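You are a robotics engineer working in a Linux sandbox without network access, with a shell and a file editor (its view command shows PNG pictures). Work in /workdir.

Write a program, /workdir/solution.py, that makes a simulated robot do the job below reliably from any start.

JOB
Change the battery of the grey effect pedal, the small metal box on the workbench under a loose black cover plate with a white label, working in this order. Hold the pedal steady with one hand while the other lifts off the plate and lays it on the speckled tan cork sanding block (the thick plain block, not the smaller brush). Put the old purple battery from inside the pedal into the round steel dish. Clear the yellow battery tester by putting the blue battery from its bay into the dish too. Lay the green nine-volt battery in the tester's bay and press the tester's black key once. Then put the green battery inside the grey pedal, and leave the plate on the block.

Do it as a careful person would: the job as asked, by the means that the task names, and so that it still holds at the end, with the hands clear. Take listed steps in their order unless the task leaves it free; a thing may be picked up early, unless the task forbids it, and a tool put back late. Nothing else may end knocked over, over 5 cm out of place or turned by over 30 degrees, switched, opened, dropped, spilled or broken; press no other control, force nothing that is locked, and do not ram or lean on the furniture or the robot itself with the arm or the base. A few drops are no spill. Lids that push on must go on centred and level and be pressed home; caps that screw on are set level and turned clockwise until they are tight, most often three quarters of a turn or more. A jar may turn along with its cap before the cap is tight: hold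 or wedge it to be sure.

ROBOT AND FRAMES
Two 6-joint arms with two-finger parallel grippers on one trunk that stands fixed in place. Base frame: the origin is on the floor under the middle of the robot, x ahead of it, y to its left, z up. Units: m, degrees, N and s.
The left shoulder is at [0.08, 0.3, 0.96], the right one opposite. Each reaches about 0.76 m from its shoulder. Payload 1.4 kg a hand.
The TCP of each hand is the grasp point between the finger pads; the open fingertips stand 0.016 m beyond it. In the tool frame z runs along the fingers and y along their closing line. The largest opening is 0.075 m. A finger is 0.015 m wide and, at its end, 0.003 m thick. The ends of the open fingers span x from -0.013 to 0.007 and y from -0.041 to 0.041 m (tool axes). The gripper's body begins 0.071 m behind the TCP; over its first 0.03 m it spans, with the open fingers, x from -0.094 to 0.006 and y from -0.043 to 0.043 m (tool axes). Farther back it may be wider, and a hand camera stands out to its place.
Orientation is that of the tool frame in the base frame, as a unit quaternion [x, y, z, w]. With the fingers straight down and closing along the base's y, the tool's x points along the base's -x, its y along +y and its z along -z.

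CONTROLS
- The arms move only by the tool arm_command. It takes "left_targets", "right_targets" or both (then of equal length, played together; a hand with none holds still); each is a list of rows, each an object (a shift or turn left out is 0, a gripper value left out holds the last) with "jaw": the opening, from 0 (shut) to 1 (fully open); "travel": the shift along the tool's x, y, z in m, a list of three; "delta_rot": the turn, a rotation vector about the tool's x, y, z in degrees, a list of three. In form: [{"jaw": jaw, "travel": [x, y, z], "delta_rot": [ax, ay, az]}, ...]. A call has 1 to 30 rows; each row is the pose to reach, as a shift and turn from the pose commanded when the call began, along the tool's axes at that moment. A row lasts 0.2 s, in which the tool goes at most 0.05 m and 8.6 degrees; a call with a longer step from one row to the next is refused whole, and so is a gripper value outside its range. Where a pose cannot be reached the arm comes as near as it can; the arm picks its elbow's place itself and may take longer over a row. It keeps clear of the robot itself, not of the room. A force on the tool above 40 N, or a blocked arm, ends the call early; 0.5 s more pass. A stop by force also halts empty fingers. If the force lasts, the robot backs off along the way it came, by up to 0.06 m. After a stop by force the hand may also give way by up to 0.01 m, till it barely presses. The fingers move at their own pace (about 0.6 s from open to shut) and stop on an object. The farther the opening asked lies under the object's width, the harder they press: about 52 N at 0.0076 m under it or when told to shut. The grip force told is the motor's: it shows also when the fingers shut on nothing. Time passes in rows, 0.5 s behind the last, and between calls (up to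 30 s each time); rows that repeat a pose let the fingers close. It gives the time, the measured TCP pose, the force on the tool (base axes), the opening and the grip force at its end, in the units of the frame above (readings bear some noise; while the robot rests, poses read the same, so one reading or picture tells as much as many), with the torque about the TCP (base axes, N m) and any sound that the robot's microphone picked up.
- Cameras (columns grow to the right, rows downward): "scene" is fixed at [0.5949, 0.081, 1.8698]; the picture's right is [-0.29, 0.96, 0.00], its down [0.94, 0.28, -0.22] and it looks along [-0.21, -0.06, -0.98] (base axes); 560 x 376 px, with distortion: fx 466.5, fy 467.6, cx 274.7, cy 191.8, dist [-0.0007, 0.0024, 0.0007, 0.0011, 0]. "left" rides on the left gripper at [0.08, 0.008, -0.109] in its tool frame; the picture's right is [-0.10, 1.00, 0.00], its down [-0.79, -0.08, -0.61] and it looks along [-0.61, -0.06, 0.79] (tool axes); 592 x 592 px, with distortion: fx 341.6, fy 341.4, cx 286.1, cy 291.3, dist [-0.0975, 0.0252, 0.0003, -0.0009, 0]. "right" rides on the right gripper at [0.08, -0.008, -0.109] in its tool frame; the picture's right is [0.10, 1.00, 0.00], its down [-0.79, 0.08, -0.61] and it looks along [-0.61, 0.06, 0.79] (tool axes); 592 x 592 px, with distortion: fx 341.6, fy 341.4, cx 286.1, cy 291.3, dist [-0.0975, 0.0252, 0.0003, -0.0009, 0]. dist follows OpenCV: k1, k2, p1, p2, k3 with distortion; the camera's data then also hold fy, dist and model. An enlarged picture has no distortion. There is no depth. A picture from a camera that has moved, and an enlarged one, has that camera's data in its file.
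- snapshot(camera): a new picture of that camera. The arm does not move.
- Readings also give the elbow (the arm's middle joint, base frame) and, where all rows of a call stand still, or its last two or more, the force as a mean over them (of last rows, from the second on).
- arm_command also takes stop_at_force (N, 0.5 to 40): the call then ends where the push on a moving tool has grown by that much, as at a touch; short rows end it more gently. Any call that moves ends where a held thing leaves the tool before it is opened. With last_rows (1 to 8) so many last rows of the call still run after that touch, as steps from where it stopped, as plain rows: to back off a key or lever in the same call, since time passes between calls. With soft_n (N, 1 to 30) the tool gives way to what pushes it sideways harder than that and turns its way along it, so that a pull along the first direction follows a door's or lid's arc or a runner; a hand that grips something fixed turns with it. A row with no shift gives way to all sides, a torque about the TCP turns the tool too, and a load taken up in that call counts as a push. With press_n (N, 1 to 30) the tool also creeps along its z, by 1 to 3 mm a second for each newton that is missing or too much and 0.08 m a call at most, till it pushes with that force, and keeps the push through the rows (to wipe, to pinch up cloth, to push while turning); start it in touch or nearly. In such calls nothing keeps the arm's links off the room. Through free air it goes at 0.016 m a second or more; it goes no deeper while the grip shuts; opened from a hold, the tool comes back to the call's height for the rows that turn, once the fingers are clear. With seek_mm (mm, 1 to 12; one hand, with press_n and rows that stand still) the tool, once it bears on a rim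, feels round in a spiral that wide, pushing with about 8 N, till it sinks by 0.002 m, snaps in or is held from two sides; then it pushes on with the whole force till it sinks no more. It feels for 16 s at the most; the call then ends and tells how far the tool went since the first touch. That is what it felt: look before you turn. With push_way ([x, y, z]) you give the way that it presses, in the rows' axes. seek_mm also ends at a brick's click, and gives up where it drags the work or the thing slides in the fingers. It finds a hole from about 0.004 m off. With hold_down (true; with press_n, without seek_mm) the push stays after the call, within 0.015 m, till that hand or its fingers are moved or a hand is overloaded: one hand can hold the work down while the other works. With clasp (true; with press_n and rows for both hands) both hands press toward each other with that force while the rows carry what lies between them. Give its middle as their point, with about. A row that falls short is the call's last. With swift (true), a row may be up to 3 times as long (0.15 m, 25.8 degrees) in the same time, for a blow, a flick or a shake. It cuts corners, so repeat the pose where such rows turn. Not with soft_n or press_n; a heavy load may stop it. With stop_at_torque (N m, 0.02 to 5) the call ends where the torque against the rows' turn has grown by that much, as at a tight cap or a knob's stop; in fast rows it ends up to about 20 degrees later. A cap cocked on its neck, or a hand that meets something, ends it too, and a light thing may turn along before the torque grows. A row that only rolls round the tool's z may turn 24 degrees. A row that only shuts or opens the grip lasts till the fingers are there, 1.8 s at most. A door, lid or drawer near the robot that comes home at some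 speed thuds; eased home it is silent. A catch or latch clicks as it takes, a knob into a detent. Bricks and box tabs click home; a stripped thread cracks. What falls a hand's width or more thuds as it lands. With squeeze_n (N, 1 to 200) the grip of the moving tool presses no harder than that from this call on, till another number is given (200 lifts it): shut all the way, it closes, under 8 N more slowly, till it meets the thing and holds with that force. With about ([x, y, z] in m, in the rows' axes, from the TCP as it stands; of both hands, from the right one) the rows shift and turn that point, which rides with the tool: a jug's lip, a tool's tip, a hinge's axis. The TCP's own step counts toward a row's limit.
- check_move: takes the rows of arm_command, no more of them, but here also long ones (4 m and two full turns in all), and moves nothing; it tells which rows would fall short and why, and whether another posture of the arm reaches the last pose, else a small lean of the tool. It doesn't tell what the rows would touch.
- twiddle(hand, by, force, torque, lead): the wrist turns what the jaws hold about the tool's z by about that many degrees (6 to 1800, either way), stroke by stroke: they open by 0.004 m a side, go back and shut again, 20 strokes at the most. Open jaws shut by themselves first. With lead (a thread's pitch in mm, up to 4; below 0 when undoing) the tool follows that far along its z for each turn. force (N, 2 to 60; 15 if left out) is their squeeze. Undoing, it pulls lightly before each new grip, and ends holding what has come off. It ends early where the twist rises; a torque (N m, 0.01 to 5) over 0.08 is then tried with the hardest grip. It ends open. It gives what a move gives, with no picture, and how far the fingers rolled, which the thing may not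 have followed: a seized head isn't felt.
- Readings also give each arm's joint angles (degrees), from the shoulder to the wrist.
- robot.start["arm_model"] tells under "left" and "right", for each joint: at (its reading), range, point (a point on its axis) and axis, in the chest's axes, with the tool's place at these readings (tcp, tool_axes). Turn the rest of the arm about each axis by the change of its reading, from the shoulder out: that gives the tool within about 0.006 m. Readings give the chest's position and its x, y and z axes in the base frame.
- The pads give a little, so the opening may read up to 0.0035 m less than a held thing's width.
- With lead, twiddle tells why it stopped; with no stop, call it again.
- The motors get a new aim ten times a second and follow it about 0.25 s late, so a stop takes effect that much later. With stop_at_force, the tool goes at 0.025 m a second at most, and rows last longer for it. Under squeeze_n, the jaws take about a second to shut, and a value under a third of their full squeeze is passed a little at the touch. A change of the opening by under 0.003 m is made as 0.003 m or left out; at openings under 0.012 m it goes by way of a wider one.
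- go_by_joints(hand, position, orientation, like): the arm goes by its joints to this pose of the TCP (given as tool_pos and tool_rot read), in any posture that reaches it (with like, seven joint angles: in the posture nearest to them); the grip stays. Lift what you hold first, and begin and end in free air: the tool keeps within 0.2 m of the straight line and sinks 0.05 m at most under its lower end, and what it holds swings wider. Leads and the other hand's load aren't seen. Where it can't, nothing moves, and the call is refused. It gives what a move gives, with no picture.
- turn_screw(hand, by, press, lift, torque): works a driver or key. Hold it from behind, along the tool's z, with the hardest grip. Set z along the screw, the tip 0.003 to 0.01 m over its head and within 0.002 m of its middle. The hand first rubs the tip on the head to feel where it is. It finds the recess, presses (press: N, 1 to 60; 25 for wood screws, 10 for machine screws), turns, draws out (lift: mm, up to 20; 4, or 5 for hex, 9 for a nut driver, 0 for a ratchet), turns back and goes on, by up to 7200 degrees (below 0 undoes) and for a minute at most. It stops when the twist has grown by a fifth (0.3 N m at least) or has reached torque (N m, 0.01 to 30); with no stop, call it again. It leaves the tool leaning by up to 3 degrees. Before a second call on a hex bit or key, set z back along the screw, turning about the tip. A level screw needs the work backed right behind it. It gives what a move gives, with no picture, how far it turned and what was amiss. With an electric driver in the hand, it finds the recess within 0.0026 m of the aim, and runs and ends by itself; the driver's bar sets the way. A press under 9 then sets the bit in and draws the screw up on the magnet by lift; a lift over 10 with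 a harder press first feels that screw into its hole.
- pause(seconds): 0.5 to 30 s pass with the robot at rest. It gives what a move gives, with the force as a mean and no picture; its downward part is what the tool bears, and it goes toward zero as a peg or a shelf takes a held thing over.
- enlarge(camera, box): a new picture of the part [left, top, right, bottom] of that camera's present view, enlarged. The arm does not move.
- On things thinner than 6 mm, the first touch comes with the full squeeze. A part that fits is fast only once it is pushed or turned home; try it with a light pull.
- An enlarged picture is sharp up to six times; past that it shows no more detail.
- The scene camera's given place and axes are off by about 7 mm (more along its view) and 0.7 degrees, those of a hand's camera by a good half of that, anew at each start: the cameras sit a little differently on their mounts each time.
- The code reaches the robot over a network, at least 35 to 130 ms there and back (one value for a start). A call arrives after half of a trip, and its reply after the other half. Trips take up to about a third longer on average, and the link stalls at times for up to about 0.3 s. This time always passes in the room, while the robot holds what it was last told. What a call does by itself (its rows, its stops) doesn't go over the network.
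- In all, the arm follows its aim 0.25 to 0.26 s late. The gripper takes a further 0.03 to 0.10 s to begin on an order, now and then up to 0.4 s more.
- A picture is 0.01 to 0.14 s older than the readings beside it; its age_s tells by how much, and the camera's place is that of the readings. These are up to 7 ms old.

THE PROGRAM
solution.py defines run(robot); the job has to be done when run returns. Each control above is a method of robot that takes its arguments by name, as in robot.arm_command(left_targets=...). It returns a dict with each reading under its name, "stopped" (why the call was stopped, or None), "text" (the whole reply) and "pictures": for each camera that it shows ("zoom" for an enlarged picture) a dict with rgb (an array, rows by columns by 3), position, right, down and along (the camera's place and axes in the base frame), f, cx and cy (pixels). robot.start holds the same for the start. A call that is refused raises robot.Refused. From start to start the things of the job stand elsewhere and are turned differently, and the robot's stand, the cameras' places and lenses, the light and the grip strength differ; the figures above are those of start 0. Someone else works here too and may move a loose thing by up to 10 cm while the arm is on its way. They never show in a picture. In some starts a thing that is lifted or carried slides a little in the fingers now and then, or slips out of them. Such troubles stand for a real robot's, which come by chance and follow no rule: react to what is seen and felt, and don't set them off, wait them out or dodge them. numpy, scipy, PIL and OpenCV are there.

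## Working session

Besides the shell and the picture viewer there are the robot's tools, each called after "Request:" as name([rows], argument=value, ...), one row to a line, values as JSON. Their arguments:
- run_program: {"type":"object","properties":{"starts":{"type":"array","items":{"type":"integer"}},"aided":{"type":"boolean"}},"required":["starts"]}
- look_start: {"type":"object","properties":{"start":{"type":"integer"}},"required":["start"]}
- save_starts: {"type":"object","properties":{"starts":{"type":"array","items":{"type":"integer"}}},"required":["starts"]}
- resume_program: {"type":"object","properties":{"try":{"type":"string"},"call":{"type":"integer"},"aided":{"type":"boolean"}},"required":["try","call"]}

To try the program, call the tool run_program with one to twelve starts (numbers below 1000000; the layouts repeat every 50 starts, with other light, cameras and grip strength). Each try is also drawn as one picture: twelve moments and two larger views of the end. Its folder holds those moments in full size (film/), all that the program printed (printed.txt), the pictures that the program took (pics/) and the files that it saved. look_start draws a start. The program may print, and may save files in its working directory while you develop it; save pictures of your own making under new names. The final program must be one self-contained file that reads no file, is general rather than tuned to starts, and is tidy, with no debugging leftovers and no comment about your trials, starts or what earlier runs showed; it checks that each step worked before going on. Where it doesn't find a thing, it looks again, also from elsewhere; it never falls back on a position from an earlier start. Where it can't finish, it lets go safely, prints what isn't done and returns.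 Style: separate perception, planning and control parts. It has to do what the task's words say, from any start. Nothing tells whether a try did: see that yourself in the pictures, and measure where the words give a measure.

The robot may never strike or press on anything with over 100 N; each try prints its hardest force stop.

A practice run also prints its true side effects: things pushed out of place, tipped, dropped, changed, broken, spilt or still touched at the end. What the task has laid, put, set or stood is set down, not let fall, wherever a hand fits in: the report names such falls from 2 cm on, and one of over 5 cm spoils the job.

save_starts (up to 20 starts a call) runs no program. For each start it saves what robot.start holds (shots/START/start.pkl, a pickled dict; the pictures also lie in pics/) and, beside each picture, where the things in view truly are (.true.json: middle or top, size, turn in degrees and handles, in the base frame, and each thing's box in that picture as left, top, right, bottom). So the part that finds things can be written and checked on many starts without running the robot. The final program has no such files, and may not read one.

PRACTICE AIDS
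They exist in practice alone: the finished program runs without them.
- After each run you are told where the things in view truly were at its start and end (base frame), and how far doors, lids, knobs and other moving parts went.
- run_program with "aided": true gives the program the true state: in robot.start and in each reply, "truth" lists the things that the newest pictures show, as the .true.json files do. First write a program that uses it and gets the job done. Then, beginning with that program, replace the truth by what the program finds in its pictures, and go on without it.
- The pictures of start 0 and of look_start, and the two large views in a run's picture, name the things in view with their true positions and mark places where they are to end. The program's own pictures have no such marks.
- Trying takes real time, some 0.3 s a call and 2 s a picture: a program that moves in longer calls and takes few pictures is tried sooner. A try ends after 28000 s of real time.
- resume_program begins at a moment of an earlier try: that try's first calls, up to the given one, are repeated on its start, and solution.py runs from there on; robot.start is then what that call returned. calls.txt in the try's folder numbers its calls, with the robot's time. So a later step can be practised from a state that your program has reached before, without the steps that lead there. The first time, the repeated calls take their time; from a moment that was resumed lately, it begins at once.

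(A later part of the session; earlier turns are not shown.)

```bash
cd /workdir; cat src/41_goals.py src/42_grasps.py
```

```text
# ======================================================================================
# Planning: where things are to go
# ======================================================================================

class Goal:
    """Where a thing may be set down, in the frame of an anchor, and whether it is there.

    It may be let go tilted (degrees) or a little high (mm), at a cost; the fingers then open by
    one of `spares` (mm). `flat` asks for a thing that lies on its broad face.
    """

    tilts, drops, spares, tolerance, flat = (-16, -8, 8, 16), (0, 3, 6), (4, 10), 1.0 * MM, False

    def __init__(self, scene, anchor):
        self.scene, self.anchor, self._spots = scene, anchor, None

    def forget(self):
        self._spots = None

    def spots(self, thing):
        """Costs and poses of the thing at the moment of letting go."""
        if self._spots is None:
            costs, spots = [], []
            leans = [(0, 0), *itertools.product(self.tilts, (0, 1))]
            for (cost, rest), (tilt, axis) in itertools.product(self.rests(thing), leans):
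                spot = rest @ Pose(R=turn(upright(thing.at(rest))[0].R[:, axis], tilt))
                sunk = lowest(thing.shape.balls, rest) - lowest(thing.shape.balls, spot)
                costs += [cost + (tilt / 12) ** 2 + drop / 6 for drop in self.drops]
                spots += [spot.raised(sunk + drop * MM) for drop in self.drops]
            self._spots = np.array(costs), Pose.stack(spots)
        return self._spots

    @staticmethod
    def lying(thing, x, y, floor, yaw):
        """The thing with the same face up as now, and its length turned by `yaw`."""
        axes, half = upright(thing)
        length = axes.R[np.argmax(np.abs(axes.R[:, :2]) @ half[:2]), :2]
        yaw -= math.degrees(math.atan2(length[1], length[0]))
        return Pose((x, y, floor + half[2]), turn(Z, yaw)) @ axes.inverse()

    def crowding(self, thing, rest, room):
        """A cost that grows as the thing comes within `room` of others."""
        gap = clearance(thing.shape.balls, self.anchor.pose @ rest,
                        self.scene.standing(thing, self.anchor), room, floor=False)
        return 2 * (1 - gap / room) ** 2 if gap > 2 * MM else np.inf

    def offset(self, thing):
        return self.anchor.pose.local(thing.pose.p)


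class OnBlock(Goal):
    tilts, drops, tolerance = (-5, 5), (0,), 2.0 * MM

    def rests(self, thing):
        for yaw, x, y in itertools.product(range(0, 360, 30), (0, -10, 10), (0, -3, 3)):
            rest = self.lying(thing, x * MM, y * MM, self.anchor.shape.extent[2], yaw)
            cost = (yaw % 180 > 0) * 2.5 + abs(x) / 12 + abs(y) / 8 + self.crowding(thing, rest, 0.01)
            if cost < np.inf:
                yield cost, rest

    def met(self, thing):
        return (np.abs(self.offset(thing) - Z * 0.0165) < [0.03, 0.018, 0.006]).all()


class InDish(Goal):
    drops, tolerance = (0,), 3 * MM

    def rests(self, thing):
        places = [(0, 0)] + [26 * MM * turn(Z, angle)[:2, 0] for angle in range(0, 360, 45)]
        for (x, y), yaw in itertools.product(places, range(0, 360, 30)):
            rest = self.lying(thing, x, y, DishShape.BOTTOM * MM, yaw)
            far = np.linalg.norm(rest(thing.shape.balls[:, :3])[:, :2], axis=1).max()
            cost = (max(0, 1 - (DishShape.FLOOR * MM - far) / 0.012) + 1.5 * (x == y == 0)
                    + self.crowding(thing, rest, 0.015))
            if cost < np.inf:
                yield cost, rest

    def met(self, thing):
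        offset = self.offset(thing)
        return np.linalg.norm(offset[:2]) < DishShape.FLOOR * MM - 0.006 and offset[2] < 0.02


class InBay(Goal):
    """Opened wider, the fingers would wedge between the bay's walls and take the tester along."""

    tilts, spares, flat = (-7, 7), (2.7,), True

    def rests(self, thing):
        """Best with the terminals toward the tester's contacts."""
        return [(0.0, self.lying(thing, *BAY, 0)), (9.0, self.lying(thing, *BAY, 180))]

    def met(self, thing):
        return (np.abs(self.offset(thing) - BAY - Z * 0.0085) < [0.007, 0.007, 0.003]).all()


class InPedal(Goal):
    flat = True

    def rests(self, thing):
        """Best the same way round as the old battery lay."""
        return [(cost + abs(skew) / 10, self.lying(thing, *COMPARTMENT, yaw + skew))
                for cost, yaw in ((0.0, -90), (1.0, 90)) for skew in (0, -10, 10, -20, 20)]

    def met(self, thing):
        return (np.abs(self.offset(thing) - Z * 0.002) < [0.05, 0.026, 0.008]).all()


class OnBench(Goal):
    """Bare places (cost, xy, yaw) at which to change the grip or the hand."""

    tilts, drops, tolerance = (-8, 8), (0,), 3 * MM

    def __init__(self, scene, places):
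        super().__init__(scene, Thing("bench", None, Pose(Z * BENCH)))
        self.places = places

    def rests(self, thing):
        for cost, xy, yaw in self.places:
            rest = self.lying(thing, *xy, 0, yaw)
            cost += self.crowding(thing, rest, 0.012)
            if cost < np.inf:
                yield cost, rest


class RolledFlat(OnBench):
    """Bare places at which to lay a thing that stands on a narrow face onto a broad one."""

    tilts = (-28, -14, 14, 28)

    def rests(self, thing):
        for side in (0, 180):
            yield from super().rests(thing.at(Pose(thing.pose.p, turn(X, side))))
# ======================================================================================
# Planning: grasps, places and routes
# ======================================================================================

SAFE_HEIGHT = BENCH + 0.062
TIP = np.array([0.75, 0.0, 16.0]) * MM
Move = collections.namedtuple("Move", "cost hand anchor tool opening")
Move.__doc__ = "A tool pose in the frame of the thing `anchor`, and the opening to go with it."


@functools.lru_cache(None)
def fingertips(pitch, depth, level):
    """The tool pose whose fingers reach `depth` below z = 0, centred on x = 0 at z = -level."""
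    R = lean(0, pitch)
    outline = np.array([(6.5, 0, -40), (6.5, 0, 16), (-5, 0, 16), (-49, 0, -32)]) * MM @ R.T
    height = -depth - outline[:, 2].min()
    above = outline[:, 2] + height + level
    crossings = [np.interp(0, sorted(above[k:k + 2]), outline[k:k + 2, 0][np.argsort(above[k:k + 2])])
                 for k in range(3) if above[k] * above[k + 1] < 0]
    return Pose((-np.mean(crossings), 0, height), R)


def upright(thing):
    """A turn that renames the thing's axes so that z points up, and its half sizes then."""
    up = int(np.argmax(np.abs(thing.pose.R[2])))
    order = [(up + 1) % 3, (up + 2) % 3, up]
    R = np.eye(3)[:, order] * ([1, 1, 1] if thing.pose.R[2, up] > 0 else [1, -1, -1])
    return Pose(R=R), thing.shape.extent[order]


def grasps(thing, skews=(0,), few=False):
    """Ways to take a box from above: their costs, and the tool's poses in the box's frame."""
    axes, half = upright(thing)
    thin, costs, grips = half[2] < 3 * MM, [], []
    depths = {11: 0, 8: 0.4, 2.5: 3} if thin else {5: 0.6} if few else {11: 0, 8: 0.15, 6: 0.5, 4.5: 1.0}
    for quarter, skew in itertools.product(range(4), skews):
        length, width = half[quarter % 2], 2 * half[1 - quarter % 2]
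        if width > OPENING - 2 * MM:
            continue
        frame = axes @ Pose(R=turn(Z, 90 * quarter + skew))
        shifts = np.arange(-50, 51, 2) if thin else (0, -7, 7) if length > 0.02 and not few else (0,)
        for pitch, (depth, cost), shift in itertools.product(range(-30, 60, 5), depths.items(), shifts):
            tool = fingertips(pitch, depth * MM, min(half[2], depth * MM / 2))
            # Swung far ahead, the hand's camera has only a grazing view.
            costs.append(cost + (pitch / 50) ** 2 + (max(0, pitch - 30) / 12) ** 2 + abs(skew) / 12
                         + (0.012 if thin else 0.04) * abs(shift))
            grips.append(frame @ tool.shifted((shift * MM, 0, half[2])))
    return np.array(costs), Pose.stack(grips)


def seated(grip):
    """A grip once the shutting fingers have centred the thing and turned it square to them."""
    seat = grip.inverse()
    axis = seat.R[:, np.argmax(np.abs(seat.R[1]))]
    square = Rotation.align_vectors([Y], [axis * np.sign(axis[1])])[0].as_matrix()
    return Pose(seat.p * [1, 0, 1], square @ seat.R).inverse()


def width_at(thing, grip):
    return 2 * thing.shape.extent[np.argmax(np.abs(grip.R[:, 1]))]


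def openings(thing, grip, spares):
    return {min(OPENING, round(width_at(thing, grip) + spare * MM, 4)) for spare in spares}


def lowest(balls, pose):
    return (pose(balls[:, :3])[:, 2] - balls[:, 3]).min()


class Planner:
    """Chooses tool poses that an arm reaches with room around the hand."""

    RELAY = 2.5

    def __init__(self, scene):
        self.scene, self.setbacks, self.places = scene, [], []

    def headroom(self, pose, balls, *but):
        """How far to raise a pose for its balls to be over everything near it."""
        return max(0.0, self.scene.skyline(pose.p, 0.04, *but) + 6 * MM - lowest(balls, pose))

    def lift(self, thing, pose):
        return max(0.02, self.headroom(pose, thing.shape.balls, thing))

    @staticmethod
    def strain(hand, tools, lift):
        """The cost of nearing the arm's limits at each pose or on the way up from it."""
        margin = np.minimum(*(hand.calibration.solve(tools.raised(z))[1] for z in (0, lift)))
        spare = np.minimum(*(hand.calibration.spare(tools.raised(z)) for z in (0, lift)))
        cost = np.maximum(22 - np.minimum(margin, spare), 0) ** 2 / 220
        return np.where((margin > 4) & (spare > 0), cost + np.maximum(9 - spare, 0) ** 2 / 4, np.inf)

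    def wariness(self, tools):
        """The cost of being like a tool pose that led to a mishap."""
        return sum(2.5 * np.exp(-((tools.p - failed.p) ** 2).sum(-1) / 0.02 ** 2
                                - ((tools.R - failed.R) ** 2).sum((-2, -1)) / 0.3)
                   for failed in self.setbacks)

    def ranked(self, hand, anchor, costs, tools, lift, obstacles, widths, limit=np.inf):
        """Moves in the order of their cost, which grows as the gaps beside the hand narrow.

        `tools` are in the anchor's frame; `widths(tool)` gives the openings to choose from.
        """
        placed = anchor.pose @ tools
        costs, ready = costs + self.strain(hand, placed, lift) + self.wariness(placed), []
        for k in np.argsort(costs)[:400]:
            while ready and ready[0][0] <= costs[k]:
                yield heapq.heappop(ready)[2]
            if costs[k] >= limit:
                break
            options = [(np.inf, 0)]
            for opening in widths(tools[k]):
                balls = hand_balls(opening, hand.sign)
                gap = clearance(balls, placed[k].raised(3 * MM), obstacles, 7 * MM) / MM
                if gap > 0.7 and clearance(balls, placed[k], obstacles, MM) > -0.2 * MM:
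                    options.append((costs[k] + (7 - gap) ** 2 / 12, opening))
            cost, opening = min(options)
            if cost < limit and any(thing.spine for thing in obstacles):
                way = Pose.stack([placed[k].raised(z) for z in (0, lift + 0.02)])
                cost += max(hand.drive.model.jostling(q, obstacles) for q in hand.calibration.solve(way)[0])
            if cost < limit:
                heapq.heappush(ready, (cost, k, Move(cost, hand, anchor, tools[k], opening)))
        for _, _, move in sorted(ready):
            yield move

    def skews(self, thing):
        """The angles by which a battery has room to turn as the fingers shut on it."""
        others = self.scene.standing(thing)

        def has_room(angle):
            turned = Pose(thing.pose.p, turn(Z, angle) @ thing.pose.R).raised(3 * MM)
            return clearance(thing.shape.balls, turned, others, floor=False) > 1.5 * MM
        return [0] + [angle for angle in (-20, -10, 10, 20) if thing.shape.colour and has_room(angle)]

    def picks(self, hand, thing, costs, grips, screens=(), limit=np.inf):
        obstacles = [t for t in self.scene.standing() if t.name != thing.name] + list(screens)
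        obstacles += [thing] * bool(thing.shape.colour)
        return self.ranked(hand, thing, costs, grips, self.lift(thing, thing.pose), obstacles,
                           lambda grip: openings(thing, grip, (5, 9, 14, 20)), limit)

    def run_up(self, move):
        """From where to slide the fingers round the plate, as a shift in its frame.

        The plate all but fills the open hand, and a fingertip that lands on it tips it over.
        The shift is zero for other things, and where there is no room beyond the plate's end.
        """
        hand, thing = move.hand, move.anchor
        if thing is self.scene.plate:
            balls = hand_balls(move.opening, hand.sign)
            points = (thing.pose @ move.tool)(balls[:, :3])
            along = thing.pose.local(points[points[:, 2] < thing.top + 5 * MM])[:, 0]
            way = np.sign(along.mean())
            shift = X * way * (thing.shape.extent[0] + 7 * MM - (way * along).min())
            start = thing.pose @ move.tool.shifted(shift)
            if (clearance(balls, start, self.scene.standing()) > 3 * MM
                    and self.strain(hand, start, 0.02) < np.inf):
                return shift
        return np.zeros(3)

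    def place(self, hand, thing, grip, goal, screens=(), limit=np.inf):
        """The best way to set down a thing held at `grip` (the tool's pose in its frame)."""
        costs, spots = goal.spots(thing)
        if not len(costs):
            return None
        lift = self.lift(thing, goal.anchor.pose @ spots[0])
        return next(self.ranked(hand, goal.anchor, costs, spots @ grip, lift,
                                self.scene.standing(thing) + list(screens),
                                lambda _: openings(thing, grip, goal.spares), limit), None)

    def transfer(self, hands, thing, goal, screens=(), least_lean=0):
        """The best pick that also lets the hand set the thing down at the goal, or None."""
        choice, limit, (costs, grips) = None, np.inf, grasps(thing, self.skews(thing))
        costs[-(thing.pose @ grips).R[:, 2, 2] > math.cos(math.radians(least_lean))] = np.inf
        for hand in hands:
            for pick in self.picks(hand, thing, costs, grips, screens):
                if pick.cost >= limit:
                    break
                place = self.place(hand, thing, seated(pick.tool), goal, screens, limit - pick.cost)
                if place:
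                    limit = pick.cost + place.cost
                    choice = pick._replace(cost=limit)
        return choice

    def stops(self, near=None):
        """Bare places on the bench, in all headings; if `near` a place, only the best few."""
        places = [(4 * max(0, 1 - room / 0.06) + (0 if near is None else 8 * np.linalg.norm(xy - near[:2])), xy)
                  for xy, room in self.places]
        places = sorted(places, key=lambda place: place[0])[:None if near is None else 24]
        return [(cost, xy, yaw) for cost, xy in places for yaw in range(0, 360, 30)]

    def relay(self, hands, thing, goal, limit):
        """A stop on the bench that gets the thing to the goal in two carries, or None.

        The first carry may have begun.
        """
        costs, grips = grasps(thing, few=True)
        carrier = next((hand for hand in hands if hand.load is thing), None)
        if carrier:
            costs, grips = np.r_[costs, np.inf], Pose.stack([*grips, carrier.grip])
        legs = np.full((2, len(hands), len(costs)), np.inf)
        for (h, hand), k in itertools.product(enumerate(hands), np.flatnonzero(costs < np.inf)):
            first = carrier is None and next(self.picks(hand, thing, costs[k:k + 1], grips[k:k + 1]), None)
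            second = self.place(hand, thing, grips[k], goal, limit=8)
            legs[:, h, k] = first.cost if first else np.inf, costs[k] + second.cost if second else np.inf
        if carrier:
            legs[0, hands.index(carrier), -1] = 0.0
        stops, bench = self.stops(), OnBench(self.scene, [])
        if not stops:
            return None
        rests = Pose.stack([bench.lying(thing, *xy, 0, yaw) for _, xy, yaw in stops])
        placed = bench.anchor.pose @ rests
        strains = np.array([self.strain(hand, placed[:, None] @ grips, 0.03) for hand in hands])
        bounds = [self.RELAY + stop[0] for stop in stops] + (legs[:, :, None] + strains).min((1, 3)).sum(0)
        choice = None
        for k in np.argsort(bounds)[:250]:
            if bounds[k] >= limit:
                break
            cost = self.RELAY + stops[k][0] + bench.crowding(thing, rests[k], 0.012)
            for leg in legs:
                moves = [next(self.picks(hand, thing.at(placed[k]), leg[h], grips, limit=limit - cost), None)
                         for h, hand in enumerate(hands) if cost < limit]
                cost += min([move.cost for move in moves if move], default=np.inf)
            if cost < limit:
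                limit, choice = cost, OnBench(self.scene, [stops[k]])
        return choice

    def next_carry(self, hands, thing, goal, detours):
        """The pick to make next and its goal, which may be a stop on the way; or None."""
        if goal.flat and abs(thing.pose.R[2, 2]) < 0.7 and detours < 3:
            stop = RolledFlat(self.scene, self.stops(thing.pose.p))
            pick = self.transfer(hands, thing, stop)
            if pick:
                return pick, stop
        goal.forget()
        pick = self.transfer(hands, thing, goal)
        limit = np.inf if pick is None else pick.cost - 2 * detours
        if thing.shape.colour and limit > 6:
            stop = self.relay(hands, thing, goal, limit)
            if stop is None and pick is None:
                stop = OnBench(self.scene, self.stops(np.array([0.45, 0.0])))
            first = stop and self.transfer(hands, thing, stop)
            if first:
                return first, stop
        return pick and (pick, goal)

    def set_down(self, hands, carrier, stop, goal, screens):
        """Where and how the carrier can put its load: as planned, or else as best it can."""
        thing = carrier.load
        choices = (lambda: stop, lambda: goal,
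                   lambda: thing.shape.colour and self.relay(hands, thing, goal, np.inf),
                   lambda: OnBench(self.scene, self.stops(thing.pose.p)))
        for choice in filter(None, (choose() for choose in choices)):
            choice.forget()
            move = self.place(carrier, thing, carrier.grip, choice, screens)
            if move:
                return move, choice
        return None

    def hold(self, hand, pick):
        """A pinch on the pedal's end wall or corner that leaves the other hand room for its pick.

        A corner slips out of fingers that lie flat on it or askew.
        """
        spots = [((56.2 * sx, 32.2 * sy), math.degrees(math.atan2(sy, sx)) + skew, pitch, 9,
                  0.3 + (skew / 11) ** 4 + (max(0, pitch - 45) / 8) ** 2)
                 for sx, sy, skew, pitch in itertools.product((1, -1), (1, -1), range(-16, 17, 8),
                                                              range(10, 60, 5))]
        spots += [((59.5 * sx, y), 0, pitch, depth, 0.3 + (9 - depth) / 4)
                  for sx, y, pitch, depth in itertools.product((1, -1), range(-16, 17, 8),
                                                               range(10, 60, 5), (9, 7))]
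        costs, tools = [], []
        for (xy, heading, pitch, depth, cost), way in itertools.product(spots, (90, -90)):
            costs.append(cost + (pitch / 60) ** 2)
            tools.append(Pose(np.array([*xy, 24]) * MM, turn(Z, heading + way))
                         @ fingertips(pitch, depth * MM, 0.0))
        other = [pick.hand.obstacle((pick.anchor.pose @ pick.tool).raised(z), pick.opening) for z in (0, 0.05)]
        return next(self.ranked(hand, self.scene.pedal, np.array(costs), Pose.stack(tools), 0.02,
                                self.scene.standing() + other, lambda _: (0.018, 0.022, 0.026)), None)

    def hold_and_pick(self, hands, goal):
        """The best pair of a hold on the pedal and a pick of the plate, or None."""
        plate, choice, limit = self.scene.plate, None, np.inf
        goal.forget()
        for hand, holder in itertools.permutations(hands):
            crossing = 1.5 * (hand.sign * goal.anchor.pose.p[1] < 0)
            for least_lean in (0, 28, 38, 48):
                draft = self.transfer([hand], plate, goal, least_lean=least_lean)
                if draft is None or crossing + draft.cost + 1 > limit:
                    break
                hold = self.hold(holder, draft)
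                pick = hold and self.transfer([hand], plate, goal,
                                              [holder.obstacle(hold.anchor.pose @ hold.tool, 0.01)])
                if pick and crossing + hold.cost + pick.cost < limit:
                    choice, limit = (hold, pick), crossing + hold.cost + pick.cost
        return choice

    def press(self, hand):
        """The shut fingertips on the middle of the tester's key."""
        tester = self.scene.tester
        yaws, pitches = np.mgrid[-60:61:15, 5:50:5].reshape(2, -1)
        tools = Pose.stack([Pose(KEY, turn(Z, yaw - tester.pose.yaw)) @ fingertips(pitch, 0.0, -MM)
                            for yaw, pitch in zip(yaws, pitches)])
        return next(self.ranked(hand, tester, (pitches / 30) ** 2 + (yaws / 150) ** 2, tools, 0.02,
                                self.scene.standing(tester), lambda _: (0.0,)), None)

    @staticmethod
    def viewpoint(hand, point, distance, swing=0.0, screens=()):
        """Joint angles from which the hand's camera has a good look at a point, or None."""
        bearing = math.degrees(math.atan2(*(point - hand.drive.model.points[0])[1::-1]))
        for share, pitch in itertools.product((1, 0), range(0, 45, 4)):
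            R = lean(0.6 * bearing + share * swing, pitch)
            tool = Pose(point - R @ [0.028, 0, distance], R)
            tool = tool.raised(max(0, SAFE_HEIGHT + 0.015 - lowest(hand.balls(), tool)))
            q, margin = hand.calibration.solve(tool)
            if (min(margin, hand.calibration.spare(tool)) > 10
                    and hand.drive.model.jostling(q, screens) < 2):
                return q
        return None

    @staticmethod
    def route(hand, goal, screens):
        """Joint waypoints to a place above `goal`, over the things and clear of the other hand.

        To gain room, the hand may first back away from the other one, and cross higher up.
        """
        balls, calibration, best = hand.balls(), hand.calibration, (np.inf, None)
        away = unit((hand.pose.p - screens[0].pose.p) * [1, 1, 0])

        def risen(q, height):
            while lowest(balls, calibration.pose(q)) < height and q[1] > -60:
                q = q - np.eye(6)[1] * 0.4
            return q

        def intrusion(a, b):
            poses = [calibration.pose(q) for q in np.linspace(a, b, 2 + int(np.abs(b - a).max() / 3))]
            gaps = [clearance(balls, pose, screens, 0.015, floor=False) for pose in poses]
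            return np.mean((0.015 - np.array(gaps)) ** 2) / MM ** 2 * np.abs(b - a).max()

        for rise, back in sorted(itertools.product(np.arange(7) * 0.02, (0, 0.025, 0.05)), key=sum):
            cost, height = (rise + back) / MM, SAFE_HEIGHT + rise
            if cost >= best[0]:
                break
            start, margin = calibration.solve(hand.pose.shifted(away * back)) if back else (hand.drive.q, 9)
            way = [start, risen(start, height), risen(goal, height), risen(goal, SAFE_HEIGHT)]
            crossing = [calibration.pose(q) for q in np.linspace(way[1], way[2], 15)]
            cost += 100 * max(0.0, SAFE_HEIGHT - 2 * MM - min(lowest(balls, pose) for pose in crossing)) / MM
            cost += sum(map(intrusion, [hand.drive.q, *way], way))
            if cost < best[0] and margin > 5 and (not back or lowest(balls, hand.pose) > SAFE_HEIGHT - 0.012):
                best = cost, way
        return best[1]
```

```bash
cd /workdir; cat src/10_geometry.py src/20_shapes.py
```

```text
import collections
import functools
import heapq
import itertools
import math

import cv2
import numpy as np
from scipy.spatial.distance import cdist
from scipy.spatial.transform import Rotation

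# ======================================================================================
# Geometry
# ======================================================================================

MM = 0.001
BENCH = 0.88
OPENING = 0.075
X, Y, Z = np.eye(3)
FINGERS_DOWN = np.diag([-1.0, 1.0, -1.0])


def turn(axis, degrees):
    return Rotation.from_rotvec(np.asarray(axis, float) * math.radians(degrees)).as_matrix()


def rotvec(matrix):
    return Rotation.from_matrix(matrix).as_rotvec()


def unit(v):
    return v / np.maximum(np.linalg.norm(v, axis=-1, keepdims=True), 1e-12)


def ramp(values, low, high):
    return np.clip((values - low) / (high - low), 0, 1)


def wrap(degrees, period=360.0):
    return (degrees + period / 2) % period - period / 2


def lean(yaw, pitch, roll=0.0):
    """Tool axes: fingers down, rolled sideways, swung ahead by pitch, all turned by yaw."""
    return turn(Z, yaw) @ turn(Y, -pitch) @ turn(X, roll) @ FINGERS_DOWN


class Pose:
    """A rigid placement, or an array of them; `a @ b` chains two and `a(points)` maps points."""

    def __init__(self, p=(0.0, 0.0, 0.0), R=np.eye(3)):
        self.p, self.R = np.array(p, float), np.array(R, float)

    @staticmethod
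    def stack(poses):
        return Pose(np.reshape([pose.p for pose in poses], (-1, 3)),
                    np.reshape([pose.R for pose in poses], (-1, 3, 3)))

    def __getitem__(self, index):
        return Pose(self.p[index], self.R[index])

    def __matmul__(self, other):
        return Pose(self.p + (self.R @ other.p[..., None])[..., 0], self.R @ other.R)

    def __call__(self, points):
        return np.asarray(points, float) @ self.R.T + self.p

    def inverse(self):
        return Pose(-self.R.T @ self.p, self.R.T)

    def local(self, points):
        return (np.asarray(points, float) - self.p) @ self.R

    def shifted(self, by):
        return Pose(self.p + by, self.R)

    def raised(self, by):
        return self.shifted(Z * by)

    def nudged(self, twist):
        """Shifted by twist[:3] and turned about its own origin by twist[3:] (base axes)."""
        return Pose(self.p + twist[:3], Rotation.from_rotvec(twist[3:]).as_matrix() @ self.R)

    def twist_to(self, other):
        return np.r_[other.p - self.p, rotvec(other.R @ self.R.T)]

    def toward(self, other, share):
        return self.nudged(self.twist_to(other) * share)

    def gap(self, other):
        """Distance and angle (degrees) to another pose."""
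        twist = self.twist_to(other)
        return np.linalg.norm(twist[:3]), math.degrees(np.linalg.norm(twist[3:]))

    @property
    def yaw(self):
        return math.degrees(math.atan2(self.R[1, 0], self.R[0, 0]))


def spread(shift, degrees, lift=None, tilt=None):
    """Covariance of a twist; height and tilt may have spreads of their own."""
    lift, tilt = shift if lift is None else lift, degrees if tilt is None else tilt
    return np.diag(np.r_[shift, shift, lift, np.radians([tilt, tilt, degrees])] ** 2 + 1e-14)


# ======================================================================================
# Shapes of the things and of the hand (mm, about each thing's middle)
# ======================================================================================

def _chroma(weights):
    return lambda rgb: 3 * (rgb @ np.float32(weights)) / (rgb.sum(-1) + 45)


def _light(rgb):
    return rgb.mean(-1) / (0.35 * rgb.mean() + 35)


def _cork(rgb):
    """Brightness with the dark specks of cork filled in."""
    return cv2.morphologyEx(_light(rgb), cv2.MORPH_CLOSE,
                            cv2.getStructuringElement(cv2.MORPH_ELLIPSE, (7, 7)))


def _speckle(rgb):
    """Where a tan surface is rough in all directions, as cork is and wood grain is not."""
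    shade, bends = np.log(rgb[..., 2] + 20), []
    for step in ((2, 0), (0, 2), (1, 1), (1, -1)):
        beside = np.roll(shade, step, (0, 1)) + np.roll(shade, np.negative(step), (0, 1))
        bends.append(cv2.GaussianBlur(np.abs(2 * shade - beside), (0, 0), 1.5))
    rough, tan = np.min(bends, 0), ramp(CHANNELS["warm"](rgb), 0.3, 0.6)
    usual = np.median(rough[tan >= min(0.5, tan.max())])
    mask = cv2.morphologyEx(np.float32(ramp(rough / (usual + 1e-6), 1.7, 3.0) * tan),
                            cv2.MORPH_CLOSE, np.ones((7, 7)))
    mask = cv2.erode(cv2.medianBlur(mask, 5), np.ones((3, 3)))
    return cv2.GaussianBlur(mask, (0, 0), 0.8) + 0.5 * _cork(rgb)


# Picture channels, each scaled so that a clear edge is a step of about 1.
CHANNELS = {
    "light": _light,
    "log light": lambda rgb: np.log(rgb.sum(-1) + 45),
    "cork": _cork,
    "speckle": _speckle,
    "backdrop": lambda rgb: (2 * rgb[..., 0] - rgb[..., 2]) / (0.7 * rgb.mean() + 70),
    "warm": _chroma([2.0, 0.0, -2.0]),
    "yellow": _chroma([0.0, 2.0, -2.0]),
    "green": _chroma([-1.0, 1.3, -0.3]),
    "blue": _chroma([-0.7, -0.3, 1.0]),
    "purple": _chroma([0.4, -1.8, 1.4]),
}
CHANNEL_NAMES = list(CHANNELS)

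# The bench's wood (red, green, blue), and each battery's range of hue and least saturation.
WOOD = np.array([1.25, 1.0, 0.71])
TINTS = {"green": (128, 190, 0.10), "blue": (205, 237, 0.22), "purple": (243, 320, 0.15)}


def tint(rgb, colour):
    """How much each pixel has of a battery's colour, from 0 to 1."""
    hue, saturation, value = np.moveaxis(cv2.cvtColor(rgb, cv2.COLOR_RGB2HSV), -1, 0)
    low, high, least = TINTS[colour]
    return (ramp(saturation * value / (value + 12), 0.6 * least, 1.4 * least)
            * ramp(hue, low - 5, low + 5) * ramp(hue, high + 5, high - 5))


# The floor of the tester's bay, the top of its key, and the floor of the pedal's compartment.
BAY, KEY, COMPARTMENT = np.array([(-27, -18, 1), (35, -18.2, 18), (29, 0, -8)]) * MM


def within(xs, ys):
    return lambda x, y: (x >= xs[0]) & (x <= xs[1]) & (y >= ys[0]) & (y <= ys[1])


def around(half_x, half_y):
    return within((-half_x, half_x), (-half_y, half_y))


def disc(radius):
    return lambda x, y: np.hypot(x, y) <= radius


class Shape:
    """What a thing looks like (edges, patches on its top) and the room that it takes (boxes)."""

    STEP = 3.0

    def __init__(self, period=180, colour=None):
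        """`period`: the turn (degrees) after which the top view is about the same again."""
        self.period, self.colour = period, colour
        self.twins = [Pose()] + [Pose(X * -3 * MM * bool(colour), turn(Z, 180))] * (period == 180)
        self.rows, self.patches, self.boxes = [], [], []
        self.side_rows = self.middles = self.halves = self.extent = self.foot = self.balls = None

    def edge(self, a, b, face, side, channel, sign, radius=None):
        a, b = np.array(a, float), np.array(b, float)
        count = max(1, round(np.linalg.norm(b - a) / self.STEP))
        for share in (np.arange(count) + 0.5) / count:
            self.rows.append(np.r_[(a + (b - a) * share) * MM, unit(b - a), face, side,
                                   -1.0 if radius is None else radius * MM,
                                   CHANNEL_NAMES.index(channel), sign])
        return self

    def line(self, a, b, z, channel, sign):
        """A level line; the channel changes by `sign` from its left to its right."""
        side = unit(np.array([b[1] - a[1], a[0] - b[0], 0.0]))
        return self.edge((*a, z), (*b, z), Z, side, channel, sign)

    def rectangle(self, xs, ys, z, channel, sign, corner=1.0):
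        """A level rectangle; the channel changes by `sign` from inside to outside."""
        corners = np.array([(xs[0], ys[0]), (xs[1], ys[0]), (xs[1], ys[1]), (xs[0], ys[1])], float)
        for a, b in zip(corners, np.roll(corners, -1, 0)):
            self.line(a + unit(b - a) * corner, b - unit(b - a) * corner, z, channel, sign)
        return self

    def circle(self, x, y, z, radius, channel, sign):
        count = int(np.clip(2 * np.pi * radius / self.STEP, 10, 90))
        angles = np.linspace(0, 2 * np.pi, count + 1)
        ring = np.c_[x + radius * np.cos(angles), y + radius * np.sin(angles)]
        for a, b in zip(ring, ring[1:]):
            self.line(a, b, z, channel, sign)
        return self

    def socket(self, middle, radius):
        """A dark round hole in a wall that faces -y."""
        ring = [turn(Y, angle)[:, 0] for angle in range(0, 361, 36)]
        for a, b in zip(ring, ring[1:]):
            self.edge(middle + radius * a, middle + radius * b, -Y, unit(a + b), "light", 1)
        return self

    def outline(self, xs, ys, zs, radius, channel, sign, corner=None):
        """The silhouette of a box with rounded edges (`corner`: radius of the upright ones)."""
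        limits, axes = np.array([xs, ys, zs], float), np.eye(3)
        corner = radius if corner is None else corner
        for k in range(3):
            i, j = (k + 1) % 3, (k + 2) % 3
            r, trim = (corner, radius) if k == 2 else (radius, corner)
            for si, sj in itertools.product((-1, 1), repeat=2):
                a = np.zeros(3)
                a[i], a[j] = limits[i, int(si > 0)] - si * r, limits[j, int(sj > 0)] - sj * r
                self.edge(a + axes[k] * (limits[k, 0] + trim), a + axes[k] * (limits[k, 1] - trim),
                           axes[i] * si, axes[j] * sj, channel, sign, r)
        return self

    def patch(self, look, weight, area, hole=None):
        """Part of the top view that has (weight > 0) or lacks a look; areas test x, y."""
        self.patches.append((look, weight, area, hole or (lambda x, y: x != x)))
        return self

    def box(self, xs, ys, zs):
        self.boxes.append(np.array([xs, ys, zs], float).T * MM)
        return self

    def done(self):
        self.rows = np.array(self.rows)
        boxes = np.array(self.boxes).reshape(-1, 2, 3)
        self.middles, self.halves = boxes.mean(1), (boxes[:, 1] - boxes[:, 0]) / 2
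        self.extent, self.foot = np.abs(boxes).max((0, 1), initial=0), -boxes[..., 2].min(initial=0)
        grid = np.array(list(itertools.product(np.linspace(-1, 1, 9), np.linspace(-1, 1, 5), (-1, 1))))
        self.balls = np.c_[grid * self.extent, np.zeros(len(grid))]
        return self

    def distance(self, points):
        """Signed distance of points (in the thing's frame) from its solid parts."""
        over = np.abs(points[:, None] - self.middles) - self.halves
        return (np.linalg.norm(np.maximum(over, 0), axis=2) + np.minimum(over.max(2), 0)).min(1)

    def blocks(self, eye, points, swell):
        """Which of the sight lines from eye to points pass through the solid parts, swollen."""
        ray = (points - eye)[:, None]
        ray = np.where(np.abs(ray) < 1e-9, 1e-9, ray)
        core = np.maximum(self.halves + swell, 0.2 * MM)
        a, b = (self.middles - core - eye) / ray, (self.middles + core - eye) / ray
        enter, leave = np.minimum(a, b).max(2), np.maximum(a, b).min(2)
        return ((enter < leave) & (enter > 0) & (enter < 1)).any(1)


class DishShape(Shape):
    RIM, FLOOR, TOP, BOTTOM, WALL = 75.0, 62.0, 21.0, -7.5, 5.0

    def distance(self, points):
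        flat, half = np.c_[np.hypot(points[:, 0], points[:, 1]), points[:, 2]] / MM, self.WALL / 2
        section = np.array([(0, self.BOTTOM - half), (self.FLOOR + half, self.BOTTOM - half),
                            (self.RIM - half, self.TOP - half)])
        nearest = []
        for a, way in zip(section, np.diff(section, axis=0)):
            share = np.clip((flat - a) @ way / (way @ way), 0, 1)
            nearest.append(np.linalg.norm(flat - a - share[:, None] * way, axis=1))
        return (np.min(nearest, 0) - half) * MM

    def blocks(self, eye, points, swell):
        heights = np.linspace(self.BOTTOM + 1, self.TOP - 1, 12) * MM
        share = (heights - eye[2]) / np.minimum(points[:, 2:] - eye[2], -1e-6)
        reach = np.linalg.norm(eye[:2] + share[..., None] * (points - eye)[:, None, :2], axis=2)
        inside = reach < np.linspace(self.FLOOR + 1.5, self.RIM - 3, 12) * MM
        return (inside & (share < 1)).any(1) & (~inside & (share < 1)).any(1)


def plate_shape():
    shape = Shape().rectangle((-35, 35), (-15.7, 15.7), 2.8, "light", -1)
    for s in (1, -1):
        shape.line((-50 * s, -34.8 * s), (50 * s, -34.8 * s), 1.8, "light", 1)
        shape.line((58.8 * s, -25.5 * s), (58.8 * s, 25.5 * s), 1.8, "light", 1)
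    for sx, sy in itertools.product((1, -1), repeat=2):
        shape.circle(54.8 * sx, 30.8 * sy, 1.5, 1.6, "light", 1)
    shape.patch("dark", 0.7, around(56, 32), around(38, 19)).patch("dark", -0.5, around(33, 13))
    shape.patch("pale", 0.3, around(33, 13)).patch("dark", -0.3, around(70, 46), around(62, 38))
    return shape.box((-60, 60), (-36, 36), (-1.5, 1.5)).done()


def pedal_shape():
    """Seen from low down, the sockets in its side tell how far off it is."""
    shape = Shape().outline((-61, 61), (-37, 37), (-11, 24), 0.8, "warm", 1, corner=6)
    shape.rectangle((-58, 58), (-34, 34), 24, "light", 1, corner=4)
    side = Shape().socket((8, -37.5, 0), 3.1).socket((-4, -37.5, 0), 1.9).socket((-24, -40, -2), 2.4)
    shape.side_rows = np.array(shape.rows + side.rows)
    for s in (1, -1):
        shape.box(sorted((58 * s, 61 * s)), (-37, 37), (-11, 24))
        shape.box((-61, 61), sorted((34 * s, 37 * s)), (-11, 24))
    shape.patch("wood", -1, around(59, 35)).patch("wood", 1, around(78, 54), around(66, 42))
    shape.box((-32, -16), (-43, -37), (-10, 6))
    return shape.box((-61, 61), (-37, 37), (-11, -8)).box((-55, 55), (-31, 31), (-24, -11)).done()


def tester_shape():
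    shape = Shape(360).rectangle((-48.5, 1.5), (8.6, 30.6), 13.6, "light", -1)
    shape.rectangle((-51.8, 4.8), (6.1, 33), 13.4, "yellow", 1, corner=2)
    shape.circle(35, -18.2, 17, 7.8, "yellow", 1)
    shape.outline((-59.6, 60.1), (-40.3, 39.7), (-11, 13), 2.5, "yellow", -1)
    # Along the bay and the key the case is lower than its overall box.
    shape.rows = [r for r in shape.rows if r[12] < 0 or r[1] > 0 or r[2] < 0]
    shape.patch("yellow", 1, around(58, 38), within((-56, 6), (-36, 34)))
    shape.patch("yellow", -0.5, within((-50, 3), (7, 32)))
    shape.patch("yellow", -0.7, around(72, 52), around(63, 43))
    shape.box((-60, 60), (-40, 40), (-13, 1)).box((-60, 60), (-1, 40), (1, 13))
    shape.box((1, 60), (-35, -1), (1, 13)).box((27, 43), (-26, -10), (13, 18))
    return shape.box((-60, 18), (-40, -35), (1, 9)).box((-60, -55), (-35, -1), (1, 9)).done()


def block_shape():
    """From above its bright top tells best, from low down its rough silhouette."""
    side = Shape().outline((-55, 55), (-31, 31), (-15, 15), 2.0, "speckle", -1)
    # Smooth sandpaper covers the lower part of the long sides.
    side.rows = [r for r in side.rows if r[2] > 0 or abs(r[4]) > 0.5]
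    for s in (1, -1):
        side.edge((-53, 31 * s, 2), (53, 31 * s, 2), s * Y, -Z, "speckle", -1)
    shape = Shape().rectangle((-54.5, 54.5), (-30.5, 30.5), 14, "cork", -1, corner=4)
    shape.side_rows = np.array(side.rows)
    shape.patch("speckled", 1, around(52, 28)).patch("speckled", -1, around(70, 46), around(59, 35))
    return shape.box((-55, 55), (-31, 31), (-15, 15)).done()


def dish_shape():
    shape = DishShape(1).circle(0, 0, DishShape.TOP, DishShape.RIM + 0.5, "warm", 1)
    shape.patch("pale", 1, disc(72)).patch("pale", -1, disc(92), disc(78))
    return shape.box((-75, 75), (-75, 75), (-21, 21)).done()


def battery_shape(colour):
    """The terminals are at the +x end, the print on the +z face."""
    shape = Shape(colour=colour).outline((-24, 20.9), (-12.9, 12.9), (-8.6, 8.6), 2.0, colour, -1)
    shape.patch(colour, 1.3, within((-23, 20), (-12, 12)))
    shape.patch(colour, -1.3, within((-34, 31), (-23, 23)), within((-26, 23), (-15, 15)))
    return shape.box((-24, 24), (-13, 13), (-8.5, 8.5)).done()


def fingers_shape(opening):
    """The outlines of both fingertips as the hand's camera sees them, in the tool frame."""
    shape = Shape()
    shape.STEP = 1.2
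    for s in (1, -1):
        def at(x, y, z):
            return x, s * (opening / MM / 2 + y), z
        for a, b, side in ((at(6.5, 3.2, 13), at(6.5, 6.8, -12), s * Y),
                           (at(6.0, 0.3, 15.8), at(6.0, 2.5, 15.8), Z),
                           (at(5.0, 0, 16), at(-4, 0, 16), -s * Y),
                           (at(-6, 0, 15), at(-28, 0.5, -9), -s * Y)):
            shape.edge(a, b, X, side, "backdrop", 1)
    return shape.done()
```

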